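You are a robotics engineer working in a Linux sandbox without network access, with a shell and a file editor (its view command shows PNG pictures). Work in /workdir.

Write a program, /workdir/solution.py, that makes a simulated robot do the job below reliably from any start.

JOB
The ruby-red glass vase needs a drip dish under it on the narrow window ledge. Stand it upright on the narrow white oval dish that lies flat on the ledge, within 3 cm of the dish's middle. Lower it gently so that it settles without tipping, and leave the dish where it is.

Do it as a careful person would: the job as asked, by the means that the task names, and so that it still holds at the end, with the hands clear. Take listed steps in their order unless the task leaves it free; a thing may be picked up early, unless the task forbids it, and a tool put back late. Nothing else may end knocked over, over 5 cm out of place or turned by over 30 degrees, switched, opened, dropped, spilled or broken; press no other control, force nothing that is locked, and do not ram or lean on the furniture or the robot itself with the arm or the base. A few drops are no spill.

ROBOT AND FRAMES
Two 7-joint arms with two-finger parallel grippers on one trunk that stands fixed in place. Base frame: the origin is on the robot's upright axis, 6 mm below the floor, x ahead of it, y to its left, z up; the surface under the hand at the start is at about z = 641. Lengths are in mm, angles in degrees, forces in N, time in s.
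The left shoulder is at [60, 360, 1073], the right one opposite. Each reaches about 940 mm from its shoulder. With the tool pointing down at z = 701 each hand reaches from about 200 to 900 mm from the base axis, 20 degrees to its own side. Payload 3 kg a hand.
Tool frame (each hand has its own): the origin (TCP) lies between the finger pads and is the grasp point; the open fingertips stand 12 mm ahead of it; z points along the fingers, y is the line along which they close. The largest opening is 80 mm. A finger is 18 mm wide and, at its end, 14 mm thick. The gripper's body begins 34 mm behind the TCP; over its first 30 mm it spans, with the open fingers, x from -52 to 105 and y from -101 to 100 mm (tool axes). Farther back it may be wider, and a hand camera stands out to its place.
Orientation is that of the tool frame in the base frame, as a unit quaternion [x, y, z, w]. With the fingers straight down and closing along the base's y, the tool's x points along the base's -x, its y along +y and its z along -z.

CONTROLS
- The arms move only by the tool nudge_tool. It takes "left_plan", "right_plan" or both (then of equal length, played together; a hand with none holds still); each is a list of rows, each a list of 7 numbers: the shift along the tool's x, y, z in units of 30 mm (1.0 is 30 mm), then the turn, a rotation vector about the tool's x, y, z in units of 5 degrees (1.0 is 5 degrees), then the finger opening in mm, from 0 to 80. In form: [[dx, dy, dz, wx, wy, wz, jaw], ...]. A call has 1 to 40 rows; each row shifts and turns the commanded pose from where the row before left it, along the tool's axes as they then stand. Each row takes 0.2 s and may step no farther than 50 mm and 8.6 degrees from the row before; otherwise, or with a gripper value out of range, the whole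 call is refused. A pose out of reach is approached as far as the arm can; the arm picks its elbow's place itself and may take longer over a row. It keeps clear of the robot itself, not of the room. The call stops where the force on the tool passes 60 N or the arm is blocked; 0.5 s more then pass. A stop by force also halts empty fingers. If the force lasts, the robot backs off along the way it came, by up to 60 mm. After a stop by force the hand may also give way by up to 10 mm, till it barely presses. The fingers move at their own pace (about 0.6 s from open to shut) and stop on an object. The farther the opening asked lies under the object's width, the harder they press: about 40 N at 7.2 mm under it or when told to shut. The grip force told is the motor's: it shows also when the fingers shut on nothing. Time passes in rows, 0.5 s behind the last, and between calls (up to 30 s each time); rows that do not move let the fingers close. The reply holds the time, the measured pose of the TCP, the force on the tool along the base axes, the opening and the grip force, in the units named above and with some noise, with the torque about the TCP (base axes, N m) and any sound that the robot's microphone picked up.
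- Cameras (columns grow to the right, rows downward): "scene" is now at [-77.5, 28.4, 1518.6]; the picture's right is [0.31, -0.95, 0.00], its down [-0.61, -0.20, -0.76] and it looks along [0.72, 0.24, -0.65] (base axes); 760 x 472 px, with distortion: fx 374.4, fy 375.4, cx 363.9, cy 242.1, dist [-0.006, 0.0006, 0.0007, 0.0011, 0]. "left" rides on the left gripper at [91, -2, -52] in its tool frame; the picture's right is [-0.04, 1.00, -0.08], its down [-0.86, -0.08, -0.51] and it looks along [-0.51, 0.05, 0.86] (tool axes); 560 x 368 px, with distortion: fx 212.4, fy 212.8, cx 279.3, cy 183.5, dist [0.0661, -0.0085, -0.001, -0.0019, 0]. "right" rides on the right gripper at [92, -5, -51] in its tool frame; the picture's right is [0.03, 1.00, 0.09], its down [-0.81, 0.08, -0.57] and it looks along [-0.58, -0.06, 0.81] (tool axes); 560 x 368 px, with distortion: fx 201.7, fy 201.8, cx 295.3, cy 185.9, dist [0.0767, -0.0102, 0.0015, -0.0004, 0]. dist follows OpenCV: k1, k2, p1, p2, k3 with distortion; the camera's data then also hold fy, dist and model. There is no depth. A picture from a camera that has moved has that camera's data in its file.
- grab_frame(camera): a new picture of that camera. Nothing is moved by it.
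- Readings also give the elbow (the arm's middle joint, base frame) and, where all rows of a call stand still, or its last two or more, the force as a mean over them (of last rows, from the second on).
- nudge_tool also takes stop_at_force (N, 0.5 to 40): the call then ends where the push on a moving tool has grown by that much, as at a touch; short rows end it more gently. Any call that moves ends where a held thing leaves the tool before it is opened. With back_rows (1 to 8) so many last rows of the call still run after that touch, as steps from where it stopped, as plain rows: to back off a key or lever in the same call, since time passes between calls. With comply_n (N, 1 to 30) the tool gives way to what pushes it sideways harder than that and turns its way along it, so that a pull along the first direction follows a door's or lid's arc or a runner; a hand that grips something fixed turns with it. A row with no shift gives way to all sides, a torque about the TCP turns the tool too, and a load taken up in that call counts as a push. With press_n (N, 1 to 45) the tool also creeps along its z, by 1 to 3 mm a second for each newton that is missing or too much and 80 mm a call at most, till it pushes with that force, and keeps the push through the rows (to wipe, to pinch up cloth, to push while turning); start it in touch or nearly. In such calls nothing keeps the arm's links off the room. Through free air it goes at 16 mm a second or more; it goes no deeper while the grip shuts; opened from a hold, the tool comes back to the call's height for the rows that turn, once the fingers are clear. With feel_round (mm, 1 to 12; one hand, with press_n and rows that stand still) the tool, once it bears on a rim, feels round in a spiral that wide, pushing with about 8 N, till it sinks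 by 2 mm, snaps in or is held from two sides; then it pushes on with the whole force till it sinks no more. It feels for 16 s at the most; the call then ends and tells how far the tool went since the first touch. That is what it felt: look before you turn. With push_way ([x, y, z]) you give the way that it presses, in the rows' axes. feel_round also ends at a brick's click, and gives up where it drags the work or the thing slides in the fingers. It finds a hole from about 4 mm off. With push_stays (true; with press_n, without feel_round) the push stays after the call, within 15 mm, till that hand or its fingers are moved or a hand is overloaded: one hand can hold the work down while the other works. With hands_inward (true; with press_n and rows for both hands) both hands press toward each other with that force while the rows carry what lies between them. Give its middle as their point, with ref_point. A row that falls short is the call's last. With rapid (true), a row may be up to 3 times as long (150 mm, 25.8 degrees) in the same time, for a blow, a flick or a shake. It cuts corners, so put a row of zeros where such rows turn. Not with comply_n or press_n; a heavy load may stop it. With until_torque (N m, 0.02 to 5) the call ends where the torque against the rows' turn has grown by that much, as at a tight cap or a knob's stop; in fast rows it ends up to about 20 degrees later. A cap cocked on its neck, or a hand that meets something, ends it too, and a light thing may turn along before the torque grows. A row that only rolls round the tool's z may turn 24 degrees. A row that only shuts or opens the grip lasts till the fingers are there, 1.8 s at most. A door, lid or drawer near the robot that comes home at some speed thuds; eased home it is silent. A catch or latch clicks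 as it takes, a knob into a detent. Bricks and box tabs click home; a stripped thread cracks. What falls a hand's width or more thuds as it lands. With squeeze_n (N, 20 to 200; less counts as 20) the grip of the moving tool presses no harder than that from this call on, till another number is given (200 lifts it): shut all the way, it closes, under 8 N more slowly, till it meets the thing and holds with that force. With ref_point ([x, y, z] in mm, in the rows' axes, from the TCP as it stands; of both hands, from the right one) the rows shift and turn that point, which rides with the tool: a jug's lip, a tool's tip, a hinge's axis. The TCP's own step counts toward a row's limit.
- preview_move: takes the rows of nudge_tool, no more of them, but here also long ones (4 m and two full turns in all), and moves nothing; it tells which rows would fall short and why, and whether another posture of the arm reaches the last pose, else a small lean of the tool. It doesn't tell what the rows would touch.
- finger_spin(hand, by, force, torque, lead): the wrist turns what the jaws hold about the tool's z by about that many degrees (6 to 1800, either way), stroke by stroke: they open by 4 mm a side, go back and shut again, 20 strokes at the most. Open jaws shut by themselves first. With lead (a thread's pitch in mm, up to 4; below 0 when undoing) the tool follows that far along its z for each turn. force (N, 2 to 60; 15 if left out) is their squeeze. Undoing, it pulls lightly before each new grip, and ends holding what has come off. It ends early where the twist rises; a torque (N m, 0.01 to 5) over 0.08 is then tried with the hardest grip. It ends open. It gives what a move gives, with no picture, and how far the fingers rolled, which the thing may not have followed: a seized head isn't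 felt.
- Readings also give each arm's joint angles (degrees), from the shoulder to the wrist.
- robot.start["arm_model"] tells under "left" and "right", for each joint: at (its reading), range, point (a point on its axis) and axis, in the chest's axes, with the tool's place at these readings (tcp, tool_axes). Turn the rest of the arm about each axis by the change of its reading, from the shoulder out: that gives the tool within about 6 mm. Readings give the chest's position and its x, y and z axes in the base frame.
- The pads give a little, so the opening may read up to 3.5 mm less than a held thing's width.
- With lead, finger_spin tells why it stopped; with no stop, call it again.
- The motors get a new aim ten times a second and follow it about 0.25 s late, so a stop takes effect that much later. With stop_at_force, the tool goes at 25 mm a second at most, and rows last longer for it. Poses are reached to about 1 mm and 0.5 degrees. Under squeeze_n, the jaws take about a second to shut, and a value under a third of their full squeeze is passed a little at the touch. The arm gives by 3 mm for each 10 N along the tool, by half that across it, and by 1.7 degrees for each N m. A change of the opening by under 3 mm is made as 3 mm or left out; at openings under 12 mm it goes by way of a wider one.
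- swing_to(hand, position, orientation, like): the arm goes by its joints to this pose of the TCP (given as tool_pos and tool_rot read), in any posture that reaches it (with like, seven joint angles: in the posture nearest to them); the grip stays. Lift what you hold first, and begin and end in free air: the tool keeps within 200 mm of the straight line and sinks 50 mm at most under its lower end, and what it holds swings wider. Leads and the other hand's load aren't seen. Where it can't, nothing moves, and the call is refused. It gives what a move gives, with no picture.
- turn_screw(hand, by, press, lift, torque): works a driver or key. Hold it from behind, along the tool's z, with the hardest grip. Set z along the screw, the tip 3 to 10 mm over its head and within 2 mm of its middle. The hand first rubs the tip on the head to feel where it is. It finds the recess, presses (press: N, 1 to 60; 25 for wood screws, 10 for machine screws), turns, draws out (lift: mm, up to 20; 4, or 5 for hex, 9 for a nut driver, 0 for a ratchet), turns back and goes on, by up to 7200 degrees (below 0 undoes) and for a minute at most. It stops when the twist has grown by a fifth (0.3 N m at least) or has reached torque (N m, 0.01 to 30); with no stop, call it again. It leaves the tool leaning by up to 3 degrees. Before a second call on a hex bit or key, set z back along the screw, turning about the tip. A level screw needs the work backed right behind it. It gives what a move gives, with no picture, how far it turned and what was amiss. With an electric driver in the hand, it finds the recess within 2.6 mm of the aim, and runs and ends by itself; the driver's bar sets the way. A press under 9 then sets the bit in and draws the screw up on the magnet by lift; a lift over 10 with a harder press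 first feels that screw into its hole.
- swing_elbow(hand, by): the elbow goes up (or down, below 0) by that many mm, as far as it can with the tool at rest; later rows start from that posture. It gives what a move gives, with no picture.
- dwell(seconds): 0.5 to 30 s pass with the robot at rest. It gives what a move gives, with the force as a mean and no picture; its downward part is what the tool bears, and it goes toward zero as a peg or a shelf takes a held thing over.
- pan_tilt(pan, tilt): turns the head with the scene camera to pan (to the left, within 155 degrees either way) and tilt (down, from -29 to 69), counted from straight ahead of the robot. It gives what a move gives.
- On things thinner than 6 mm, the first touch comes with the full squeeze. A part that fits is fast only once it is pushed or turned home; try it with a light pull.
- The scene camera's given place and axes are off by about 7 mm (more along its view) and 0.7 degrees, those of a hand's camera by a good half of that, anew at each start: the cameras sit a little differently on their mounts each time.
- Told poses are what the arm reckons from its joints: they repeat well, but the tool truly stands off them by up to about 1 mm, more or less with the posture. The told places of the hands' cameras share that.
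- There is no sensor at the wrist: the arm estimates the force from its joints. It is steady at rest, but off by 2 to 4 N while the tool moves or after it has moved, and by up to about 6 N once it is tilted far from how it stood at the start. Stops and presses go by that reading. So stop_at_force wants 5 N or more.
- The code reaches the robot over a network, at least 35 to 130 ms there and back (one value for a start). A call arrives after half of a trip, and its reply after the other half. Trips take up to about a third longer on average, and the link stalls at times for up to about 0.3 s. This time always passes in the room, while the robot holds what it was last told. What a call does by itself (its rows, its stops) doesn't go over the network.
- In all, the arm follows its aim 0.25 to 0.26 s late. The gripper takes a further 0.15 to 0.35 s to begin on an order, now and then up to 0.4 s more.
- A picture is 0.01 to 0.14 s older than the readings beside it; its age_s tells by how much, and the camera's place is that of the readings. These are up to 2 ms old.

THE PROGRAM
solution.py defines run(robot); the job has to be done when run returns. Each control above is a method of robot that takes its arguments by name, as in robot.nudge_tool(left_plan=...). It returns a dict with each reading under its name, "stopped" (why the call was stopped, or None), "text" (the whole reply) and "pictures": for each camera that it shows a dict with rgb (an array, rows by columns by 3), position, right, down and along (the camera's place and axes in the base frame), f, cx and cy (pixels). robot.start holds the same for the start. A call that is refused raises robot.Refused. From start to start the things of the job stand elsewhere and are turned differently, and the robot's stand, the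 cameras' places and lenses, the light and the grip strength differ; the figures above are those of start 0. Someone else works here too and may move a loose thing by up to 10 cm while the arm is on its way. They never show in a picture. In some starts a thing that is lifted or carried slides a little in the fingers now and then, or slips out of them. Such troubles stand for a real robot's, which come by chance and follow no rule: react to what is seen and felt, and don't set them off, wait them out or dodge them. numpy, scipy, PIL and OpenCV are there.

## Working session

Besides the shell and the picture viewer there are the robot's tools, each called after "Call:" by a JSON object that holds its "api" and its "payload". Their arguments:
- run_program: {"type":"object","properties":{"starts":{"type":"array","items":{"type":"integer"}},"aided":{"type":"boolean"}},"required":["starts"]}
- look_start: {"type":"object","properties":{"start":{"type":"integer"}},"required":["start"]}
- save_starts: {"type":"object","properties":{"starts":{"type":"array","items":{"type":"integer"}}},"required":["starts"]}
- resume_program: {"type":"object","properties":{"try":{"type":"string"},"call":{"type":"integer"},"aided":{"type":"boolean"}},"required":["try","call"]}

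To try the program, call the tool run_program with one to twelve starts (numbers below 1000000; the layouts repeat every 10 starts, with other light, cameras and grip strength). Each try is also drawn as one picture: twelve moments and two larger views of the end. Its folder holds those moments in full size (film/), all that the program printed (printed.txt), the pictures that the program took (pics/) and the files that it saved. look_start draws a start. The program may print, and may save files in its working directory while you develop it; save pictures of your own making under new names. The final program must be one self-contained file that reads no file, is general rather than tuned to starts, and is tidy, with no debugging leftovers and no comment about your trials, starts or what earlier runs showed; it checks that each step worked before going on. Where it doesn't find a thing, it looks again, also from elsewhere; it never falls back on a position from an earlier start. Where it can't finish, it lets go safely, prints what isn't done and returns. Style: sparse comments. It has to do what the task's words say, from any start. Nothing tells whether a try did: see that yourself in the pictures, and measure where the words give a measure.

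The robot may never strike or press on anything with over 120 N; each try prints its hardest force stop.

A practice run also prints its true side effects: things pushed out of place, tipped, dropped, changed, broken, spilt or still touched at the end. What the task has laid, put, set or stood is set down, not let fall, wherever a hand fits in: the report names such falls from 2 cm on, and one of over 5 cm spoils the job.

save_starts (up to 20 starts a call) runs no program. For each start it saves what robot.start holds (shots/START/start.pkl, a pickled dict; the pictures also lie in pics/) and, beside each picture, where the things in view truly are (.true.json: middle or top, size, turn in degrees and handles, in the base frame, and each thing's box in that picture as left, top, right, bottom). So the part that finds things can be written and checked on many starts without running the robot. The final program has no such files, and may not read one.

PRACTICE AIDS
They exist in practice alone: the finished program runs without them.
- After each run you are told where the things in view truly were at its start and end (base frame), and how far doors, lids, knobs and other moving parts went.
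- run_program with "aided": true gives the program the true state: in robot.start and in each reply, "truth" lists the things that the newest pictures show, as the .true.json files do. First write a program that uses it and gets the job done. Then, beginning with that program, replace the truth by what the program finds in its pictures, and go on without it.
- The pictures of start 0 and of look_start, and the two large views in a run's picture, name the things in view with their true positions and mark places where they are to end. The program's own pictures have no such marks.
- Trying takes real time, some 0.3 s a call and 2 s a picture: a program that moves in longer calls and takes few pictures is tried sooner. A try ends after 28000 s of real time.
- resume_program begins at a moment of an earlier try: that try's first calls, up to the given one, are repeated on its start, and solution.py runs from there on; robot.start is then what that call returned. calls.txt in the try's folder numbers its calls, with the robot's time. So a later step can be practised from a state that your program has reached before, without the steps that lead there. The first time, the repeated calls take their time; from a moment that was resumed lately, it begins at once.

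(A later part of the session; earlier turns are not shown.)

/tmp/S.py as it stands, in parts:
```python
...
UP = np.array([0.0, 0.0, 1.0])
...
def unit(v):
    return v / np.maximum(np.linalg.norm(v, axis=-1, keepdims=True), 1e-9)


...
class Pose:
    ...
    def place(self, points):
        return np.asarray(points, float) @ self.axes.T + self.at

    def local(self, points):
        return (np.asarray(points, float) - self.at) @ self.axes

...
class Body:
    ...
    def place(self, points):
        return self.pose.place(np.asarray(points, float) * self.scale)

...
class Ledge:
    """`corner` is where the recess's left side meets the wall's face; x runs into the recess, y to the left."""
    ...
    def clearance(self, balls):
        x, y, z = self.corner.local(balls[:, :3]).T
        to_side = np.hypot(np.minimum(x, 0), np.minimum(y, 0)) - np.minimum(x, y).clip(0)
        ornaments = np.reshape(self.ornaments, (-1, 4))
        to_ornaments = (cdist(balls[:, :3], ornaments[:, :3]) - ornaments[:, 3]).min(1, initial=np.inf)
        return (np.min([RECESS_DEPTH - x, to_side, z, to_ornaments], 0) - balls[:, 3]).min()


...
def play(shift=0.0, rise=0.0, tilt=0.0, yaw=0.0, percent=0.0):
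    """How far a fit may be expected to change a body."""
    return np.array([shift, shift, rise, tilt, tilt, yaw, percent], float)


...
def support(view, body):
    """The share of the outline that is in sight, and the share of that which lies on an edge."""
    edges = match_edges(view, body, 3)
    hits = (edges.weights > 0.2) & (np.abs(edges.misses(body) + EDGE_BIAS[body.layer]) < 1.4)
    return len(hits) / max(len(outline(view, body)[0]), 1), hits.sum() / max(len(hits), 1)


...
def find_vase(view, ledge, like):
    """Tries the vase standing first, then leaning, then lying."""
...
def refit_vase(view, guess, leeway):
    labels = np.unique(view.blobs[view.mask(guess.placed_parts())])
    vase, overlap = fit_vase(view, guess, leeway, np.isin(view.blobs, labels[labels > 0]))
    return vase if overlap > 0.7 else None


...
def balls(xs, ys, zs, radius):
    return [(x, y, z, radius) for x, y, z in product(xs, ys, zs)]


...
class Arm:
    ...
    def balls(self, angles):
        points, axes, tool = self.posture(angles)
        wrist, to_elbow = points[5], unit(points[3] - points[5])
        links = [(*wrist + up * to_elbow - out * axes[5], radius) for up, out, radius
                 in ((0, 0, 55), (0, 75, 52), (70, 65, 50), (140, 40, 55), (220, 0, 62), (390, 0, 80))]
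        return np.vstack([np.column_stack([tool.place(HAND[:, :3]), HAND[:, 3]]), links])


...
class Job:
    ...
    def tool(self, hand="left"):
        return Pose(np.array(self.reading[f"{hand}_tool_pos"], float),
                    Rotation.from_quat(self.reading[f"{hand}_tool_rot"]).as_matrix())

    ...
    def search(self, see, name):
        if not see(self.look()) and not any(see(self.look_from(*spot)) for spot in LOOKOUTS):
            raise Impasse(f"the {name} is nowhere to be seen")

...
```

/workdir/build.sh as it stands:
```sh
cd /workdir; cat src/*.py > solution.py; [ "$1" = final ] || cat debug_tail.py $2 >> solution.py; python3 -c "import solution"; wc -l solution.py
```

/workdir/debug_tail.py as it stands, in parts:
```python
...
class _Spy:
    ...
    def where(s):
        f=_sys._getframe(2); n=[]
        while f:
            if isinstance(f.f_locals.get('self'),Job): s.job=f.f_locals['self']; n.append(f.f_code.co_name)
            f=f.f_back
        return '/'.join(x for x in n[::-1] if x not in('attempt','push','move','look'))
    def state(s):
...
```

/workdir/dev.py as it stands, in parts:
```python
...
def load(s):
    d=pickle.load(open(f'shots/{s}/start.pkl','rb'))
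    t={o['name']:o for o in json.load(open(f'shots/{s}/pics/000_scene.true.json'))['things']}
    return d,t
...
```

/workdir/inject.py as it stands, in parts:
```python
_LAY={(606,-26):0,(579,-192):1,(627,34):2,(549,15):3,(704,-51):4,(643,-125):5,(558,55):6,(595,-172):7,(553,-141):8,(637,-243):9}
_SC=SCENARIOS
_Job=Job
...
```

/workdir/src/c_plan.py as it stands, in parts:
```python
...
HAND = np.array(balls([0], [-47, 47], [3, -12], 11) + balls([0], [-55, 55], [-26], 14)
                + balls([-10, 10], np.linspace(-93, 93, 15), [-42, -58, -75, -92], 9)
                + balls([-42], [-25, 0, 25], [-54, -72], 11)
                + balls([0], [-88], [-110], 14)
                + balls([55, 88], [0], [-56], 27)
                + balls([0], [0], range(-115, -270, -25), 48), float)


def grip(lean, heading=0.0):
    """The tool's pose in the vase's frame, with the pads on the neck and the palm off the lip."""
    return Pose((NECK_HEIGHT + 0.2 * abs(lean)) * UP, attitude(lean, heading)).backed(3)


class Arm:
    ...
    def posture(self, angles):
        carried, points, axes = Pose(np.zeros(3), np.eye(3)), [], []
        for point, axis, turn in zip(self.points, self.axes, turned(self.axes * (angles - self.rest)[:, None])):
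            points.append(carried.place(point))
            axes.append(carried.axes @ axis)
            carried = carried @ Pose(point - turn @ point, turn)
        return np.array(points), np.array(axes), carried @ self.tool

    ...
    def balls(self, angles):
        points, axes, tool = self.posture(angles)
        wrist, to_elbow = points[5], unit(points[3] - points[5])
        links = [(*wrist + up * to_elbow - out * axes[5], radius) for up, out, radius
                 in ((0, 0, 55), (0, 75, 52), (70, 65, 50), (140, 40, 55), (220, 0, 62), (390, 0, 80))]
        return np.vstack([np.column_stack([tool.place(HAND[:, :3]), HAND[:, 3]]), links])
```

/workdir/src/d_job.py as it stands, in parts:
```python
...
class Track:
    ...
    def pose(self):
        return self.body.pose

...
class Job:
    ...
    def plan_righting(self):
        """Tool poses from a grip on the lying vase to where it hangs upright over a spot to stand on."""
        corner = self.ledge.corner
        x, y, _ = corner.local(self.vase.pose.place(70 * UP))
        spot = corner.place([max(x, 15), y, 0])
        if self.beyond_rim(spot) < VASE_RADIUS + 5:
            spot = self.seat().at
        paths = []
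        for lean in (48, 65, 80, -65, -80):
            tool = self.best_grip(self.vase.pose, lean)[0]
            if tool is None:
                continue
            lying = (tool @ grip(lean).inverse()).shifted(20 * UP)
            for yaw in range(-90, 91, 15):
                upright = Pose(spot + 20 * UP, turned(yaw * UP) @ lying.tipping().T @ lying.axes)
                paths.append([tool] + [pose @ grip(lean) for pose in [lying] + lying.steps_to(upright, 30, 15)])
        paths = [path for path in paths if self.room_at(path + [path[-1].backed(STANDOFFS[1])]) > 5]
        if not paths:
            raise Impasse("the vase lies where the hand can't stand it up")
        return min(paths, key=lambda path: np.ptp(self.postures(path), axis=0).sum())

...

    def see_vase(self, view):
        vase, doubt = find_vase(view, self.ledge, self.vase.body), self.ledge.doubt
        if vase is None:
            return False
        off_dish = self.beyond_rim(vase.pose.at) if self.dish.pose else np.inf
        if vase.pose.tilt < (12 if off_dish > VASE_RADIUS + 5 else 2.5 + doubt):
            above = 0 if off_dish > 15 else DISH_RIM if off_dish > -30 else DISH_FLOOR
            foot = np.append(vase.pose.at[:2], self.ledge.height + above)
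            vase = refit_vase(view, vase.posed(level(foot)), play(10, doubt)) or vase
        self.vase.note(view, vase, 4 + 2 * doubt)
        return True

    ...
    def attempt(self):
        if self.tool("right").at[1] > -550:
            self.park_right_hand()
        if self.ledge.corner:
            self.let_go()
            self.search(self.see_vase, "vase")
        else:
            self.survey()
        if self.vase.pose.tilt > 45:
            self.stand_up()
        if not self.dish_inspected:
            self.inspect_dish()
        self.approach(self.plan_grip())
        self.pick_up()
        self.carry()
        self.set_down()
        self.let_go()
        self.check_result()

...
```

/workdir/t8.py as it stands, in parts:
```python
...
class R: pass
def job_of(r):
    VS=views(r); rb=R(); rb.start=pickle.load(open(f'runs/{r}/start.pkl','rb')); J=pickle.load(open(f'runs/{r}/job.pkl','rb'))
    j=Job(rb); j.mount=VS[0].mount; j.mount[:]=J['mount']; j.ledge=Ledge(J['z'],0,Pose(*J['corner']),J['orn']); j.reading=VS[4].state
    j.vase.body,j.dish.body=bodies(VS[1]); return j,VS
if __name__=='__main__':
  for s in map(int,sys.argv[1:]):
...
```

View /workdir/v/h2.png

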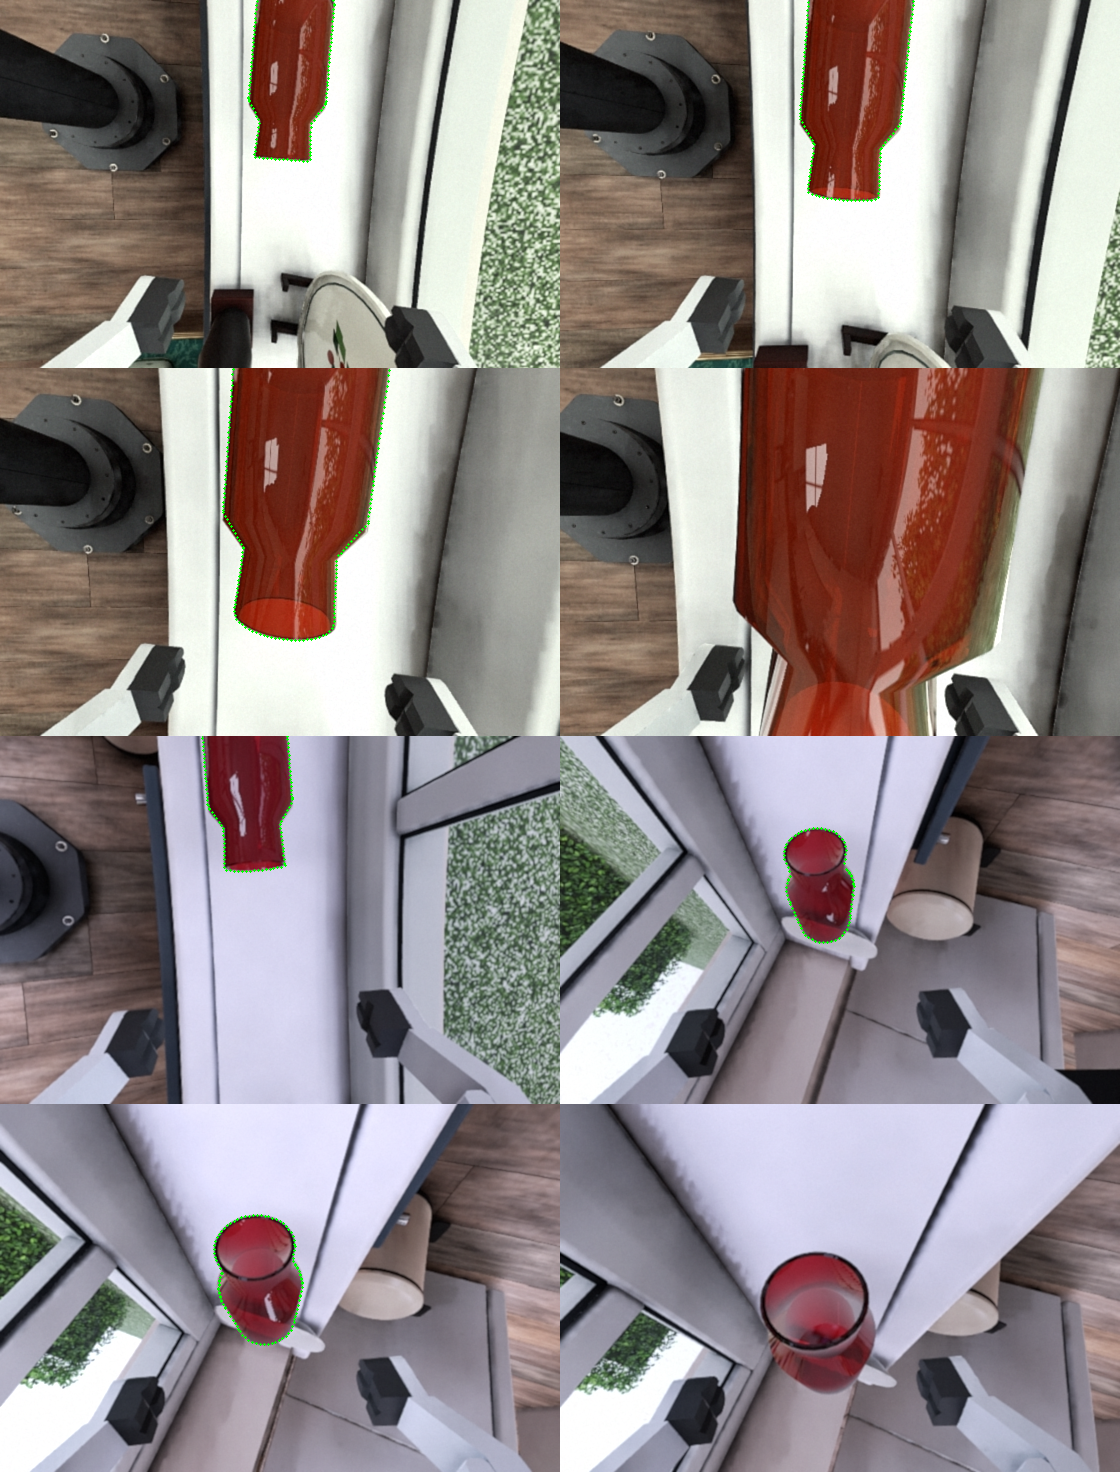

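```bash
cd /workdir && sed -i "s/not in('attempt',/not in('persevere','attempt',/" debug_tail.py; sed -i 's/persevere\///' runs/009_*/log.txt; F='s/, (.sand.*//; s/ dish (.*held/ held/; s/ q\[[^]]*\]//'; sed "$F" runs/009_start51/log.txt | grep -v "est vase" | tac | grep -B6 -A5 -m3 "tighten" | tac | cut -c1-160; echo;  grep -A1 "look approach\|look search" runs/009_start59/log.txt | sed "$F" | grep -v '^--' | head -12 | cut -c1-120
python3 - <<'E'
p='src/d_job.py'; s=open(p).read()
a='''        vase, doubt = find_vase(view, self.ledge, self.vase.body), self.ledge.doubt
'''
b='''        known, doubt = self.vase.body, self.ledge.doubt
        vase = (self.toppled() and refit_vase(view, known, play(3, 3, 2, 2))) or find_vase(view, self.ledge, known)
'''
assert a in s; s=s.replace(a,b)
s=s.replace("        if self.vase.pose.tilt > 45:\n","        if self.toppled():\n")
s=s.replace('''    def see_vase(self, view):''','''    def toppled(self):
        return self.vase.pose is not None and self.vase.pose.tilt > 45

    def see_vase(self, view):''')
open(p,'w').write(s)
E
cat > t13.py <<'E'
from t8 import *
for r in ('009_start53','009_start57','008_start56'):
    j,VS=job_of(r); n=0
    for i,v in enumerate(VS):
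        if 'stand_up' in v.tag and n<6:
            n+=1; ok=j.see_vase(v); b=j.vase.body
            print(r,i,ok,b.place(67.6*UP),b.pose.axes[:,2],np.round(support(v,b),2),v.T.get('ruby vase',{}).get('centre'))
E
python3 t13.py
```

```text
102.4 carry [656.3, 191.3, 788.2] F[1.3, -3.6, -4.5] gap 55.8 20.1 None
  #24 look carry [('ruby', [656.0, 191.0, 734.0], 0, 666.0)
104.0 carry [660.0, 211.1, 787.8] F[0.6, -4.2, -4.6] gap 55.8 20.0 None
  #25 look carry [('ruby', [660.0, 211.0, 734.0], 0, 666.0)
105.2 carry [662.3, 228.6, 787.0] F[0.4, -4.3, -2.2] gap 43.9 0.2 stopped in row 3 (left hand): the held thing left the tool; the commanded pose is now the meas
106.2 carry/tighten/set_jaw [662.2, 228.6, 787.0] F[0.4, -4.4, -1.9] gap 43.9 0.0 None
107.2 carry/tighten/set_jaw [662.2, 228.6, 787.0] F[0.2, -4.5, -2.0] gap 43.9 0.0 None
108.2 carry/tighten/set_jaw [662.2, 228.6, 787.0] F[0.2, -4.5, -1.9] gap 43.9 0.4 None
109.9 let_go/set_jaw [662.2, 228.6, 787.0] F[0.8, -4.3, -1.9] gap 79.9 0.1 None
113.3 let_go/back_off [652.1, 229.8, 856.1] F[3.2, -2.6, -1.1] gap 79.9 0.0 None
  #26 look search [('ruby', [673.0, 223.0, 713.0], 2, 643.0)
115.7 approach/travel [652.0, 229.8, 952.3] F[0.4, -2.4, -1.1] gap 79.9 0.1 None
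116.5 approach/travel [647.6, 225.4, 952.2] F[1.1, -1.1, -0.1] gap 79.9 0.1 None
117.4 approach/travel [647.1, 223.9, 930.7] F[0.0, -2.9, -1.6] gap 79.9 0.1 None

  #6 look approach [('ruby', [637.0, -243.0, 702.0], 0, 634.0)
      est vase ([638.4, -242.5, 632.8], 0.0) held None lean 27 z 632.8
  #7 look approach [('ruby', [637.0, -243.0, 702.0], 0, 634.0)
      est vase ([638.2, -242.4, 632.8], 0.0) held None lean 27 z 632.8
  #8 look approach [('ruby', [569.0, -187.0, 702.0], 0, 634.0)
43.4 let_go/back_off [590.4, -226.9, 845.4] F[0.5, 3.0, -0.2] gap 79.9 0.0 None
  #9 look search [('ruby', [569.0, -187.0, 702.0], 0, 634.0)
46.7 search/<genexpr>/look_from/travel [590.7, -226.4, 948.2] F[0.2, 0.9, -0.1] gap 79.9 0.1 None
  #10 look search/<genexpr>/look_from [('ruby', [569.0, -187.0, 702.0], 0, 634.0)
      est vase ([570.8, -187.1, 632.8], 0.0) held None lean 8 z 632.8
  #11 look approach [('ruby', [569.0, -187.0, 702.0], 0, 634.0)
      est vase ([570.5, -186.7, 632.8], 0.0) held None lean 8 z 632.8
009_start53 11 True [553.36 -91.06 676.2 ] [-0.09 -1.    0.04] [0.81 0.97] [554.0, -90.0, 677.0]
009_start53 12 True [553.24 -90.2  675.56] [-0.09 -1.    0.02] [0.76 0.93] [554.0, -90.0, 677.0]
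009_start53 13 True [553.21 -90.28 675.57] [-0.09 -1.    0.01] [0.71 0.82] [554.0, -90.0, 677.0]
009_start53 14 True [553.35 -91.68 675.67] [-0.1 -1.   0. ] [0.44 0.65] [554.0, -90.0, 677.0]
009_start53 16 True [553.55 -89.96 676.53] [-0.09 -1.    0.03] [1.  0.9] [554.0, -90.0, 677.0]
009_start53 17 True [553.37 -90.41 676.71] [-0.09 -1.    0.03] [1.   0.86] [554.0, -90.0, 677.0]
009_start57 16 True [625.48 -23.06 680.7 ] [-0.06 -1.   -0.  ] [0.64 0.93] [626.0, -23.0, 680.0]
009_start57 18 True [625.03 -22.56 680.41] [-0.07 -1.    0.04] [1.   0.92] [626.0, -23.0, 680.0]
009_start57 19 True [624.78 -22.65 680.15] [-0.07 -1.    0.03] [1.   0.88] [626.0, -23.0, 680.0]
009_start57 20 False [624.78 -22.65 680.15] [-0.07 -1.    0.03] [1.   0.88] [626.0, -23.0, 680.0]
009_start57 22 True [625.04 -22.63 680.76] [-0.07 -1.    0.04] [1.   0.89] [626.0, -23.0, 680.0]
009_start57 23 True [625.02 -22.77 680.77] [-0.07 -1.    0.04] [1.   0.87] [626.0, -23.0, 680.0]
008_start56 16 True [535.65  77.88 673.28] [ 0.   -1.    0.04] [0.71 0.96] [536.0, 77.0, 673.0]
008_start56 17 True [535.99  78.26 673.14] [ 0.01 -1.    0.03] [0.71 0.88] [536.0, 77.0, 673.0]
008_start56 18 True [535.76  77.85 673.34] [ 0.01 -1.    0.03] [0.7  0.86] [536.0, 77.0, 673.0]
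008_start56 19 True [536.05  78.9  672.5 ] [ 0.   -1.    0.03] [0.75 0.85] [536.0, 77.0, 673.0]
008_start56 20 True [545.72  67.07 700.92] [0. 0. 1.] [0.67 0.74] [546.0, 67.0, 703.0]
```

```bash
cd /workdir && sed -i 's/for lean in (48, 65, 80, -65, -80):/for lean in (48, 65, 80):/' src/d_job.py; sed -i 's/0.2 \* abs(lean))/0.2 * lean)/' src/c_plan.py; F='s/, (.sand.*//; s/ dish (.*held/ held/; s/ q\[[^]]*\]//'; sed "$F" runs/009_start51/log.txt | awk '/^81.7/,/^105.2/' | tail -22 | cut -c1-140; sed "$F" runs/009_start51/log.txt | awk '/^113.3/,/check_result/' | grep -v "travel" | cut -c1-140 | head -40
```

```text
      est vase ([654.0, 171.0, 656.5], 0.0) held None lean 8 z 637.5
96.3 approach [654.8, 170.9, 771.1] F[1.3, -1.8, -0.7] gap 79.6 0.1 None
  #22 look approach [('ruby', [653.0, 170.0, 727.0], 0, 659.0)
      est vase ([653.7, 170.6, 656.5], 0.0) held None lean 8 z 637.5
97.3 approach [653.2, 170.6, 771.5] F[1.4, -2.0, -1.7] gap 79.6 0.1 None
98.7 pick_up/set_jaw [652.9, 171.0, 771.4] F[1.9, -1.6, -2.1] gap 54.4 20.4 None
      est vase ([653.7, 170.6, 656.5], 0.0) held ([653.7, 170.6, 656.5], 0.0) lean 8 z 637.5
100.1 pick_up [652.7, 170.7, 784.0] F[2.8, -2.7, -4.4] gap 55.8 20.2 None
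      est vase ([653.7, 170.6, 656.5], 0.0) held ([653.5, 170.3, 669.1], 0.0) lean 8 z 637.5
  #23 look carry [('ruby', [653.0, 171.0, 731.0], 0, 663.0)
      est vase ([653.7, 170.6, 656.5], 0.0) held ([653.3, 171.8, 662.1], 0.2) lean 8 z 637.5
101.0 carry [653.1, 171.0, 788.1] F[3.2, -2.8, -5.5] gap 55.8 20.3 None
      est vase ([653.7, 170.6, 656.5], 0.0) held ([653.7, 171.8, 666.2], 0.1) lean 8 z 637.5
102.4 carry [656.3, 191.3, 788.2] F[1.3, -3.6, -4.5] gap 55.8 20.1 None
      est vase ([653.7, 170.6, 656.5], 0.0) held ([656.9, 192.1, 666.3], 0.1) lean 8 z 637.5
  #24 look carry [('ruby', [656.0, 191.0, 734.0], 0, 666.0)
      est vase ([653.7, 170.6, 656.5], 0.0) held ([656.4, 191.7, 666.2], 0.2) lean 8 z 637.5
104.0 carry [660.0, 211.1, 787.8] F[0.6, -4.2, -4.6] gap 55.8 20.0 None
      est vase ([653.7, 170.6, 656.5], 0.0) held ([660.1, 211.5, 665.8], 0.2) lean 8 z 637.5
  #25 look carry [('ruby', [660.0, 211.0, 734.0], 0, 666.0)
      est vase ([653.7, 170.6, 656.5], 0.0) held ([660.0, 211.5, 665.8], 0.3) lean 8 z 637.5
105.2 carry [662.3, 228.6, 787.0] F[0.4, -4.3, -2.2] gap 43.9 0.2 stopped in row 3 (left hand): the held thing left the tool; the commanded 
113.3 let_go/back_off [652.1, 229.8, 856.1] F[3.2, -2.6, -1.1] gap 79.9 0.0 None
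  #26 look search [('ruby', [673.0, 223.0, 713.0], 2, 643.0)
      est vase ([671.9, 223.2, 642.5], 0.0) held None lean 8 z 637.5
  #27 look approach [('ruby', [673.0, 223.0, 713.0], 2, 643.0)
      est vase ([671.9, 223.5, 642.5], 0.0) held None lean 8 z 637.5
120.8 approach [655.5, 224.7, 866.0] F[2.7, -3.1, -1.3] gap 79.9 0.0 None
  #28 look approach [('ruby', [673.0, 223.0, 713.0], 2, 643.0)
      est vase ([671.8, 223.5, 642.5], 0.0) held None lean 8 z 637.5
123.8 approach [664.0, 223.2, 811.7] F[1.0, -2.7, -1.5] gap 79.9 0.0 None
  #29 look approach [('ruby', [673.0, 223.0, 713.0], 2, 643.0)
      est vase ([671.6, 223.3, 642.5], 0.0) held None lean 8 z 637.5
128.4 approach [672.3, 222.5, 757.2] F[1.7, -3.7, -1.2] gap 79.9 0.1 None
  #30 look approach [('ruby', [673.0, 223.0, 713.0], 2, 643.0)
      est vase ([671.4, 223.1, 642.5], 0.0) held None lean 8 z 637.5
129.4 approach [670.8, 223.4, 757.3] F[2.7, -3.5, -1.6] gap 79.9 0.0 None
130.8 pick_up/set_jaw [670.8, 223.4, 757.4] F[2.5, -3.3, -1.1] gap 54.7 20.0 None
      est vase ([671.4, 223.1, 642.5], 0.0) held ([671.4, 223.1, 642.5], 0.0) lean 8 z 637.5
132.2 pick_up [670.5, 223.2, 771.5] F[1.5, -3.0, -5.0] gap 54.7 19.6 None
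      est vase ([671.4, 223.1, 642.5], 0.0) held ([670.8, 222.9, 656.6], 0.1) lean 8 z 637.5
  #31 look carry [('ruby', [673.0, 223.0, 727.0], 3, 658.0)
      est vase ([671.4, 223.1, 642.5], 0.0) held ([670.1, 223.4, 659.3], 1.9) lean 8 z 637.5
133.3 carry [670.8, 223.1, 777.8] F[1.7, -4.6, -5.2] gap 54.7 20.3 None
      est vase ([671.4, 223.1, 642.5], 0.0) held ([670.4, 223.1, 665.6], 1.8) lean 8 z 637.5
134.7 carry [663.1, 243.9, 777.3] F[2.0, -4.2, -2.6] gap 54.7 20.2 None
      est vase ([671.4, 223.1, 642.5], 0.0) held ([666.7, 243.3, 665.1], 0.2) lean 8 z 637.5
  #32 look carry [('ruby', [666.0, 243.0, 733.0], 1, 665.0)
      est vase ([671.4, 223.1, 642.5], 0.0) held ([665.1, 243.2, 666.0], 0.9) lean 8 z 637.5
136.1 set_down [663.5, 246.0, 772.7] F[1.2, -2.7, -2.4] gap 54.7 20.1 None
      est vase ([671.4, 223.1, 642.5], 0.0) held ([667.5, 246.1, 661.5], 0.4) lean 8 z 637.5
  #33 look set_down [('ruby', [667.0, 246.0, 728.0], 0, 660.0)
      est vase ([671.4, 223.1, 642.5], 0.0) held ([667.5, 246.3, 661.3], 0.4) lean 8 z 637.5
138.6 set_down [662.6, 244.5, 759.8] F[2.4, -2.7, -3.4] gap 54.7 19.7 None
      est vase ([671.4, 223.1, 642.5], 0.0) held ([666.5, 243.9, 648.4], 0.2) lean 8 z 637.5
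  #34 look set_down [('ruby', [667.0, 244.0, 715.0], 1, 647.0)
      est vase ([671.4, 223.1, 642.5], 0.0) held ([667.1, 243.9, 648.2], 0.1) lean 8 z 637.5
141.7 set_down [662.6, 245.1, 756.1] F[2.3, -3.3, -2.3] gap 54.7 19.7 stopped in row 12 (left hand): the force on the tool changed by as muc
      est vase ([671.4, 223.1, 642.5], 0.0) held ([667.1, 244.7, 644.5], 0.1) lean 8 z 637.5
  #35 look set_down [('ruby', [666.0, 244.0, 712.0], 0, 644.0)
      est vase ([671.4, 223.1, 642.5], 0.0) held None lean 8 z 637.5
143.2 let_go/set_jaw [661.9, 244.5, 755.9] F[2.1, -2.8, 0.1] gap 79.6 0.1 None
```

```bash
cd /workdir && sed "s/SCENARIOS/{3:('tip',55,-380,40),7:('drop',70),6:('drop',85),0:('drop',80)}/" inject.py > /tmp/inj.py; bash build.sh dev /tmp/inj.py
```

```text
1079 solution.py
```

Call:
{"api": "run_program", "payload": {"starts": [50,53,56,57], "aided": true}}

```text
start 50: the program ran to its end; ended at 172 s after 120 calls; force stops 0; side effects: pressed on wall window with the arm or base; picture: runs/010_start50/film.png
truly, at the start (base frame, mm): ruby vase middle [606.0, -26.0, 708.0], turned 140.0 degrees; sandwich dish middle [583.0, 180.0, 651.0], turned -142.0 degrees; carved candlestick middle [533.0, -341.0, 754.0], turned -177.0 degrees; yeast tab of the shopping reminder middle [485.0, 537.0, 1110.0], turned to 0.0 degrees (shut 0.0, open 150.0); show plate middle [644.0, -327.0, 732.0], turned -97.0 degrees; vinegar tab of the shopping reminder middle [485.0, 537.0, 1146.0], turned to 0.0 degrees (shut 0.0, open 150.0); plate easel middle [626.0, -325.0, 701.0], turned -97.0 degrees
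truly, at the end (base frame, mm): ruby vase middle [583.0, 181.0, 713.0], turned 165.0 degrees; sandwich dish middle [583.0, 180.0, 651.0], turned -142.0 degrees; cut glass vase middle [609.0, -638.0, 720.0], turned -127.0 degrees; hydrangea posy middle [626.0, -802.0, 754.0], turned -177.0 degrees; carved candlestick middle [533.0, -341.0, 754.0], turned -177.0 degrees; ramekin middle [562.0, -701.0, 662.0], turned -92.0 degrees; nectarine middle [285.0, -839.0, 651.0], turned 11.0 degrees
truly, parts that move: yeast tab of the shopping reminder turns from 0 (shut) to 150 (open) degrees: 0 at the start, 0 to 0 on the way, 0 at the end; vinegar tab of the shopping reminder turns from 0 (shut) to 150 (open) degrees: 0 at the start, 0 to 0 on the way, 0 at the end; radiator bleed knob turns from 0 (shut) to 90 (open) degrees: -0 at the start, -0 to -0 on the way, -0 at the end
scenario ('drop', 80)
Setback: the vase isn't where it was.
Setback: the vase slipped out of the fingers.
Setback: stopped in row 5 (left hand): the arm was blocked (forearm on something outside); the commanded pose is now the measured one.
Done: the vase stands upright, 1 mm from the dish's middle.

start 53: the program ran to its end; ended at 175 s after 106 calls; force stops 0; side effects: none; picture: runs/010_start53/film.png
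truly, at the start (base frame, mm): ruby vase middle [549.0, 15.0, 707.0], turned -180.0 degrees; sandwich dish middle [564.0, 212.0, 649.0], turned -20.0 degrees; show plate middle [599.0, -353.0, 731.0], turned -102.0 degrees; carved candlestick middle [488.0, -357.0, 768.0], turned 178.0 degrees; plate easel middle [581.0, -349.0, 700.0], turned -102.0 degrees
truly, at the end (base frame, mm): ruby vase middle [564.0, 211.0, 712.0], turned -150.0 degrees; sandwich dish middle [564.0, 212.0, 649.0], turned -20.0 degrees; hydrangea posy middle [540.0, -824.0, 753.0], turned 178.0 degrees; cut glass vase middle [546.0, -654.0, 719.0], turned 138.0 degrees; carved candlestick middle [488.0, -357.0, 768.0], turned 178.0 degrees; ramekin middle [481.0, -705.0, 660.0], turned -92.0 degrees; posy vase middle [594.0, -524.0, 685.0], turned -153.0 degrees; show plate middle [599.0, -353.0, 731.0], turned -102.0 degrees; flower vase middle [546.0, -828.0, 692.0], turned 178.0 degrees
truly, parts that move: radiator bleed knob turns from 0 (shut) to 90 (open) degrees: -0 at the start, -0 to -0 on the way, -0 at the end
scenario ('tip', 55, -380, 40)
Setback: test tip.
Done: the vase stands upright, 0 mm from the dish's middle.

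start 56: the program ran to its end; ended at 111 s after 77 calls; force stops 0; side effects: red jar tipped; picture: runs/010_start56/film.png
truly, at the start (base frame, mm): ruby vase middle [558.0, 55.0, 703.0], turned 70.0 degrees; sandwich dish middle [518.0, 286.0, 645.0], turned 12.0 degrees; carved candlestick middle [537.0, -258.0, 746.0], turned -174.0 degrees; show plate middle [646.0, -237.0, 727.0], turned -94.0 degrees; plate easel middle [628.0, -236.0, 696.0], turned -94.0 degrees
truly, at the end (base frame, mm): ruby vase middle [585.0, 86.0, 673.0], turned 24.0 degrees; sandwich dish middle [518.0, 286.0, 645.0], turned 12.0 degrees; hydrangea posy middle [660.0, -712.0, 749.0], turned -174.0 degrees; carved candlestick middle [537.0, -258.0, 746.0], turned -174.0 degrees; nectarine middle [323.0, -772.0, 641.0], turned 14.0 degrees; nectarine middle [332.0, -855.0, 687.0], turned -159.0 degrees; nectarine middle [251.0, -780.0, 641.0], turned 61.0 degrees; nectarine middle [261.0, -863.0, 687.0], turned 155.0 degrees; cut glass vase middle [650.0, -541.0, 715.0], turned 138.0 degrees; nectarine middle [367.0, -830.0, 641.0], turned -32.0 degrees; ramekin middle [602.0, -630.0, 656.0], turned -48.0 degrees; nectarine middle [294.0, -838.0, 641.0], turned 108.0 degrees
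truly, parts that move: radiator bleed knob turns from 0 (shut) to 90 (open) degrees: -0 at the start, -0 to -0 on the way, -0 at the end
scenario ('drop', 85)
Setback: the vase isn't where it was.
Setback: the vase has slid in the fingers.
Setback: the vase slipped out of the fingers.
Setback: the vase lies where the hand can't stand it up.
Setback: the vase lies where the hand can't stand it up.
Setback: the vase lies where the hand can't stand it up.
Not done: the vase does not stand in the dish's middle.

start 57: the program ran to its end; ended at 179 s after 115 calls; force stops 0; side effects: none; picture: runs/010_start57/film.png
truly, at the start (base frame, mm): ruby vase middle [595.0, -172.0, 710.0], turned -62.0 degrees; sandwich dish middle [646.0, 149.0, 653.0], turned 90.0 degrees; carved candlestick middle [537.0, -453.0, 763.0], turned 175.0 degrees; show plate middle [649.0, -455.0, 734.0], turned -105.0 degrees; plate easel middle [631.0, -450.0, 703.0], turned -105.0 degrees; syrup tab of the shopping reminder middle [611.0, 423.0, 1221.0], turned to 0.0 degrees (shut 0.0, open 150.0); sugar tab of the shopping reminder middle [611.0, 423.0, 1258.0], turned to 0.0 degrees (shut 0.0, open 150.0); soda tab of the shopping reminder middle [611.0, 423.0, 1294.0], turned to 0.0 degrees (shut 0.0, open 150.0)
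truly, at the end (base frame, mm): ruby vase middle [647.0, 150.0, 715.0], turned -28.0 degrees; sandwich dish middle [646.0, 150.0, 653.0], turned 90.0 degrees; carved candlestick middle [537.0, -453.0, 763.0], turned 175.0 degrees; cut glass vase middle [585.0, -751.0, 722.0], turned -163.0 degrees; show plate middle [649.0, -455.0, 734.0], turned -105.0 degrees; hydrangea posy middle [564.0, -923.0, 756.0], turned 175.0 degrees; posy vase middle [651.0, -633.0, 688.0], turned 163.0 degrees
truly, parts that move: syrup tab of the shopping reminder turns from 0 (shut) to 150 (open) degrees: 0 at the start, 0 to 0 on the way, 0 at the end; sugar tab of the shopping reminder turns from 0 (shut) to 150 (open) degrees: 0 at the start, 0 to 0 on the way, 0 at the end; soda tab of the shopping reminder turns from 0 (shut) to 150 (open) degrees: 0 at the start, 0 to 0 on the way, 0 at the end; soap tab of the shopping reminder turns from 0 (shut) to 150 (open) degrees: 150 at the start, 150 to 150 on the way, 150 at the end; radiator bleed knob turns from 0 (shut) to 90 (open) degrees: -0 at the start, -0 to -0 on the way, -0 at the end; radiator valve turns from 0 (shut) to 240 (open) degrees: 0 at the start, 0 to 0 on the way, 0 at the end
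scenario ('drop', 70)
Setback: the vase slipped out of the fingers.
Done: the vase stands upright, 1 mm from the dish's middle.
```

```bash
cd /workdir && cat > t14.py <<'E'
from t8 import *
import re,os
def rooms(r,verbose=False):
    rb=R(); rb.start=pickle.load(open(f'runs/{r}/start.pkl','rb')); J=pickle.load(open(f'runs/{r}/job.pkl','rb'))
    j=Job(rb); j.ledge=Ledge(J['z'],0,Pose(*J['corner']),J['orn']); out=[]
    for l in open(f'runs/{r}/log.txt'):
        m=re.search(r' q(\[.*?\])',l)
        if not m: continue
        B=j.arm.balls(np.array(eval(m.group(1)),float)); c=[round(j.ledge.clearance(B[:-6]))]+[round(j.ledge.clearance(B[k:k+1])) for k in range(len(B)-6,len(B))]
        out.append((min(c),l.split()[1],c,l))
    return out
if __name__=='__main__':
    o=rooms(sys.argv[1]); k=[i for i,x in enumerate(o) if 'blocked' in x[3]][0]
    for x in o[k-16:k+5]: print(x[2],re.sub(r' F\[.*q\[',' q[',x[3])[:125].strip())
E
python3 t14.py 010_start50
```

```text
[69, 146, 205, 226, 195, 156, 193] 73.8 let_go/back_off [566.3, 99.7, 857.8] q[7, 22, 19, 127, -25, 27, 49] None
[74, 160, 211, 245, 216, 186, 248] 77.8 stand_up/approach/travel [566.6, 99.7, 953.6] q[4, 10, 24, 127, -14, 38, 40] None
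[243, 401, 403, 449, 413, 369, 312] 82.5 stand_up/approach/travel [352.8, -73.6, 953.4] q[31, 12, 39, 130, -67, 66, -2] None
[121, 297, 273, 331, 389, 363, 272] 84.4 stand_up/approach/travel [353.1, -73.9, 794.1] q[36, 36, 33, 124, -85, 68, 16] None
[75, 252, 230, 291, 351, 340, 255] 87.7 stand_up/approach [400.7, -56.3, 750.8] q[35, 42, 28, 121, -92, 65, 17] None
[40, 218, 196, 259, 320, 319, 241] 90.5 stand_up/approach [439.7, -41.4, 716.9] q[34, 47, 24, 117, -96, 62, 18] None
[2, 180, 158, 222, 284, 296, 224] 95.0 stand_up/approach [479.5, -26.4, 680.6] q[32, 53, 21, 112, -101, 60, 17] None
[3, 180, 158, 222, 284, 296, 224] 95.9 stand_up/approach [478.2, -26.8, 680.8] q[32, 53, 21, 112, -101, 61, 18] None
[2, 180, 158, 222, 284, 296, 224] 97.5 stand_up/pick_up/set_jaw [478.0, -27.1, 680.6] q[32, 53, 21, 112, -102, 60, 18] None
[16, 193, 170, 234, 295, 290, 220] 98.8 stand_up/pick_up [478.4, -26.7, 694.6] q[31, 51, 21, 113, -101, 60, 17] None
[23, 200, 177, 240, 302, 294, 222] 99.6 stand_up [478.3, -26.7, 701.3] q[31, 50, 22, 114, -100, 60, 16] None
[46, 234, 208, 270, 282, 257, 195] 101.4 stand_up [481.0, -34.2, 725.2] q[24, 45, 24, 117, -100, 46, 19] None
[74, 198, 230, 262, 239, 215, 167] 103.1 stand_up [488.8, -33.9, 747.7] q[16, 42, 26, 118, -101, 31, 23] None
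[99, 157, 213, 209, 188, 164, 134] 104.7 stand_up [499.1, -27.0, 765.4] q[6, 42, 29, 118, -104, 17, 26] None
[93, 125, 182, 164, 144, 121, 103] 106.2 stand_up [510.3, -16.9, 777.7] q[-1, 46, 30, 116, -108, 4, 31] None
[71, 91, 137, 117, 96, 72, 74] 108.1 stand_up [524.9, 0.2, 780.9] q[-9, 52, 32, 112, -111, -9, 33] None
[58, 76, 113, 94, 70, 42, 57] 109.8 stand_up [534.9, 13.2, 781.0] q[-13, 59, 32, 108, -109, -20, 32] stopped in row 5 (left hand): the arm was blocked (for
[59, 77, 115, 95, 70, 41, 53] 113.8 let_go/put_back [533.3, 8.3, 775.8] q[-13, 61, 32, 107, -109, -20, 30] stopped in row 17 (left hand): the arm was block
[61, 78, 122, 101, 75, 44, 54] 115.3 let_go/set_jaw [532.8, 6.6, 777.1] q[-13, 61, 33, 107, -109, -20, 29] None
[62, 81, 116, 96, 71, 40, 54] 116.3 let_go/back_off [526.9, 4.9, 778.2] q[-14, 61, 33, 108, -109, -19, 29] stopped in row 2 (left hand): the arm was blocke
[63, 42, 78, 95, 82, 82, 127] 118.4 approach/travel [528.4, 5.9, 952.7] q[-7, 35, 30, 107, -125, -33, 66] None
```

View /workdir/runs/010_start50/film.png

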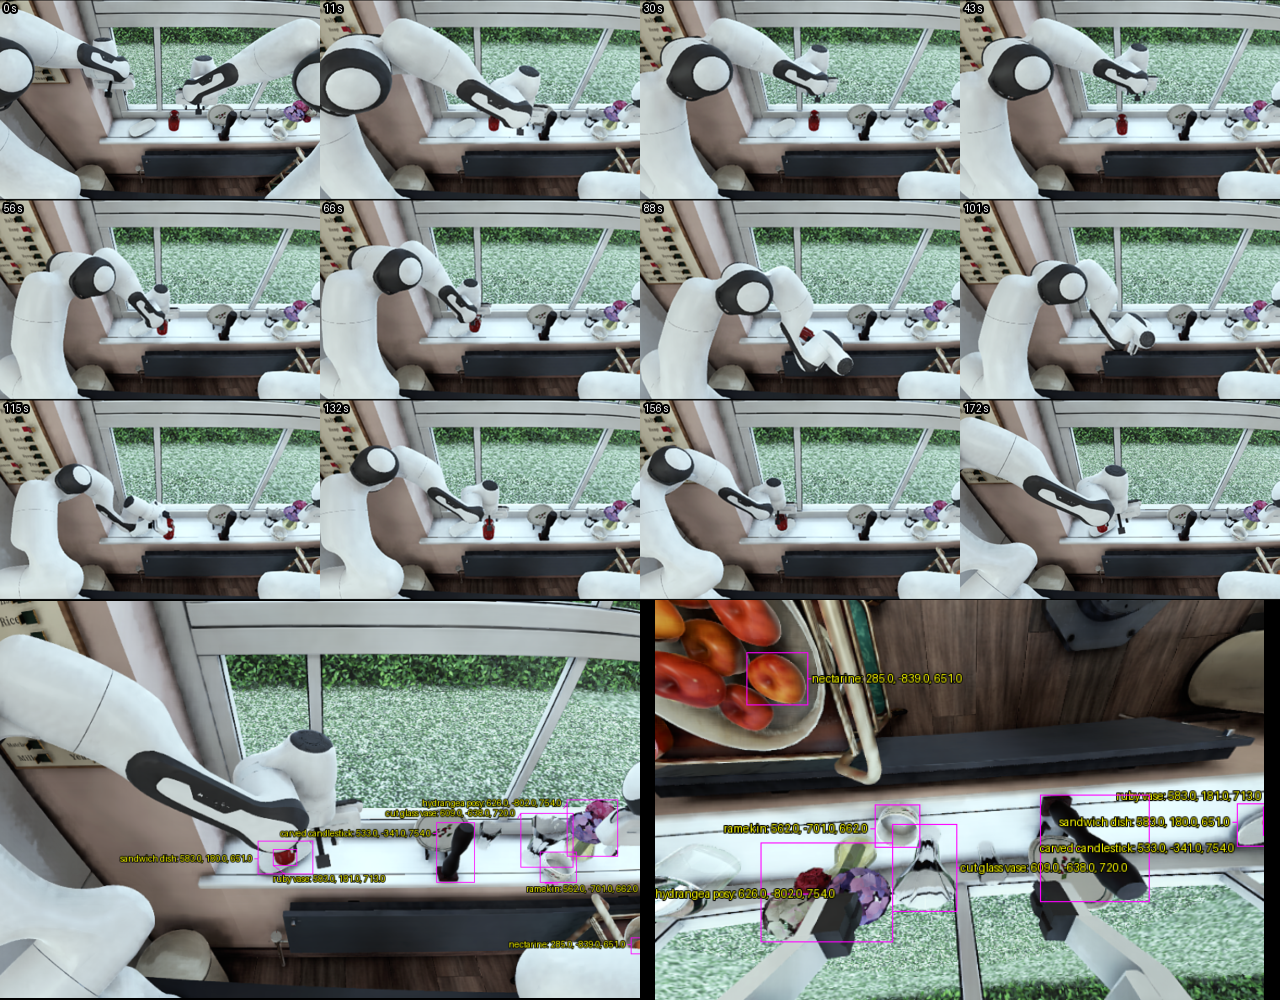

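```bash
cd /workdir && python3 - <<'E'
p='src/c_plan.py'; s=open(p).read()
s=s.replace('''        links = [(*wrist + up * to_elbow - out * axes[5], radius) for up, out, radius
                 in ((0, 0, 55), (0, 75, 52), (70, 65, 50), (140, 40, 55), (220, 0, 62), (390, 0, 80))]
''','''        links = [(*wrist + up * to_elbow - out * axes[5], radius) for up, out, radius in FOREARM]
''')
s=s.replace('''48), float)
''','''48), float)
FOREARM = ((0, 0, 55), (0, 75, 52), (35, 70, 51), (70, 65, 50), (105, 52, 52), (140, 40, 55), (180, 20, 58),
           (220, 0, 62), (260, 0, 66), (300, 0, 70), (345, 0, 75), (390, 0, 80))  # toward the elbow, aside, radius
''')
open(p,'w').write(s)
E
cat > t15.py <<'E'
from t8 import *
r='010_start50'
rb=R(); rb.start=pickle.load(open(f'runs/{r}/start.pkl','rb')); J=pickle.load(open(f'runs/{r}/job.pkl','rb'))
j=Job(rb); j.ledge=Ledge(J['z'],0,Pose(*J['corner']),J['orn'])
for q in ([-13, 59, 32, 108, -109, -20, 32],[-14, 61, 33, 108, -109, -19, 29]):
    q=np.array(q,float); B=j.arm.balls(q)[-12:]
    print([round(j.ledge.clearance(b[None])) for b in B])
    P,A,t=j.arm.posture(q); print(j.ledge.corner.local(P).round()); print(A[4]@unit(P[3]-P[5]),np.linalg.norm(P[3]-P[5]))
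    print('along joint 5 axis',[(u,round(j.ledge.clearance(np.array([(*P[5]-u*A[4],0)])))) for u in range(100,400,40)])
E
python3 t15.py
```

```text
[76, 113, 103, 94, 82, 70, 56, 42, 37, 38, 45, 57]
[[-448.  -17.  435.]
 [-448.  -17.  435.]
 [-181.   32.  598.]
 [-138.   -4.  538.]
 [  34. -183.  233.]
 [  34. -183.  233.]
 [   0. -316.  214.]]
0.9777483234911925 392.71161174582033
along joint 5 axis [(100, 107), (140, 98), (180, 80), (220, 46), (260, 12), (300, -22), (340, -56), (380, -90)]
[81, 116, 105, 96, 83, 71, 56, 40, 35, 35, 42, 54]
[[-448.  -17.  435.]
 [-448.  -17.  435.]
 [-177.   38.  588.]
 [-135.    1.  528.]
 [  29. -183.  222.]
 [  29. -183.  222.]
 [  -3. -317.  205.]]
0.9777483234911927 392.7116117458204
along joint 5 axis [(100, 115), (140, 103), (180, 69), (220, 35), (260, 1), (300, -32), (340, -66), (380, -100)]
```

```bash
cd /workdir && sed -i 's/P\[5\]-u\*A\[4\]/P[5]+u*A[4]/' t15.py && python3 t15.py | grep along
```

```text
along joint 5 axis [(100, 136), (140, 117), (180, 99), (220, 82), (260, 68), (300, 57), (340, 53), (380, 58)]
along joint 5 axis [(100, 135), (140, 115), (180, 97), (220, 79), (260, 64), (300, 53), (340, 49), (380, 54)]
```

```bash
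cd /workdir && python3 - <<'E'
p='src/c_plan.py'; s=open(p).read()
a=s.index("FOREARM = "); b=s.index("\n\ndef grip")
s=s[:a]+'''FOREARM = ((0, 0, 55), (0, 75, 52), (70, 65, 50), (140, 40, 55), (180, 20, 58),
           *((up, 0, 62) for up in range(220, 390, 40)))  # up from the wrist, aside, radius
'''+s[b:]
a=s.index("        wrist, to_elbow")
s=s[:a]+'''        forearm = [(*points[5] + up * axes[4] - aside * axes[5], radius) for up, aside, radius in FOREARM]
        return np.vstack([np.column_stack([tool.place(HAND[:, :3]), HAND[:, 3]]), forearm, (*points[3], 90)])
'''
open(p,'w').write(s)
E
cat > t16.py <<'E'
from t8 import *
import re,os
for d in sorted(glob.glob(f'runs/{sys.argv[1]}_*')):
    rb=R(); rb.start=pickle.load(open(f'{d}/start.pkl','rb')); J=pickle.load(open(f'{d}/job.pkl','rb'))
    j=Job(rb); j.ledge=Ledge(J['z'],0,Pose(*J['corner']),J['orn']); H=[];F=[]
    for l in open(f'{d}/log.txt'):
        m=re.search(r' q(\[.*?\])',l)
        if not m: continue
        B=j.arm.balls(np.array(eval(m.group(1)),float)); H.append((round(j.ledge.clearance(B[:len(HAND)])),l.split()[1])); F.append((round(j.ledge.clearance(B[len(HAND):])),l.split()[1]))
    print(d[5:],min(H),min(F))
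E
python3 t16.py '0[01][0569]'; python3 t8.py 31 35 39
```

```text
005_start30 (38, 'approach') (80, 'set_down/lower')
005_start31 (13, 'carry') (35, 'carry/carry_to')
005_start32 (16, '[493.6,') (33, 'set_down/lower')
005_start33 (38, '[454.4,') (56, 'set_down/lower')
005_start34 (24, 'approach') (94, 'set_down/carry_to')
005_start35 (12, 'approach') (24, 'set_down/lower')
005_start36 (11, 'survey/look_from/travel') (76, 'set_down/lower')
005_start37 (26, 'set_down/carry_to') (48, 'set_down/lower')
005_start38 (59, 'carry') (68, 'set_down/carry_to')
005_start39 (15, 'approach') (99, 'carry')
006_start20 (15, 'survey/look_from/travel') (65, 'park_right_hand')
006_start30 (46, 'approach') (74, 'let_go/set_jaw')
006_start35 (19, 'park_right_hand') (24, 'let_go/set_jaw')
006_start41 (34, 'set_down') (39, 'set_down')
006_start49 (10, 'pick_up/set_jaw') (96, 'pick_up/set_jaw')
006_start7 (2, 'park_right_hand') (44, 'let_go/set_jaw')
009_start50 (15, 'park_right_hand') (52, 'park_right_hand')
009_start51 (26, 'carry') (26, 'let_go/set_jaw')
009_start53 (6, 'let_go/back_off') (22, 'retire/travel')
009_start55 (17, 'let_go/put_back') (35, 'let_go/set_jaw')
009_start57 (25, 'inspect_dish/travel') (52, 'inspect_dish')
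009_start58 (55, 'set_down') (98, 'set_down')
009_start59 (13, 'let_go/back_off') (82, 'park_right_hand')
010_start50 (2, 'stand_up/approach') (-13, 'let_go/back_off')
010_start53 (18, 'stand_up/approach') (-5, 'stand_up')
010_start56 (41, 'park_right_hand') (97, 'inspect_dish')
010_start57 (6, 'stand_up/let_go/back_off') (35, 'let_go/set_jaw')
31 [  16.26 -585.01    1.41] 117 candle err [ 6.21 -2.95]
    120 L35 h-27 r 9 |      .       |      .       |      .       |      .      
     95 L14 h-18 r23 |      x       |      x       |      .       |      .      
     70 L 8 h  0 r28 | L 8 h-18 r27 |      x       |      x       |      .      
     45 L 8 h  0 r28 | L 8 h-36 r28 | L 8 h-54 r26 | L27 h-54 r19 |      x      
     20 L 8 h  0 r28 | L 8 h-36 r28 | L 8 h-54 r28 | L27 h-63 r28 | L35 h-72 r17
     -5 L 8 h  0 r28 | L 8 h-27 r28 | L 8 h-36 r27 | L27 h-45 r28 | L35 h-81 r26
35 [ 110.52 -549.59    1.48] 117 candle err [ 3.1  -1.89]
    120 L20 h  0 r12 | L20 h -9 r 7 |      x       |      x       |      x      
     95 L 8 h -9 r22 | L 8 h -9 r12 | L 8 h -9 r10 |      x       |      x      
     70 L 8 h  9 r21 | L 8 h  9 r14 | L 8 h  9 r 6 |      x       |      .      
     45 L 8 h 27 r26 | L14 h-63 r28 | L20 h-90 r17 |      x       |      .      
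     20 L14 h-45 r28 | L14 h-81 r27 | L20 h-99 r16 |      .       |      .      
     -5      .       |      .       |      .       |      .       |      .      
39 [ 112.83 -568.04    1.75] 117 candle err [ 4.94 -4.16]
    120 L27 h-18 r15 | L27 h-27 r 1 |      x       |      x       |      x      
     95 L20 h-27 r22 | L14 h-36 r 4 |      x       |      x       |      x      
     70 L27 h-45 r28 | L35 h-54 r21 |      x       |      x       |      .      
     45 L 8 h-54 r28 | L14 h-63 r28 | L27 h-72 r20 |      x       |      .      
     20 L 8 h-45 r28 | L20 h-54 r28 |      .       |      .       |      .      
     -5      .       |      .       |      .       |      .       |      .      
```

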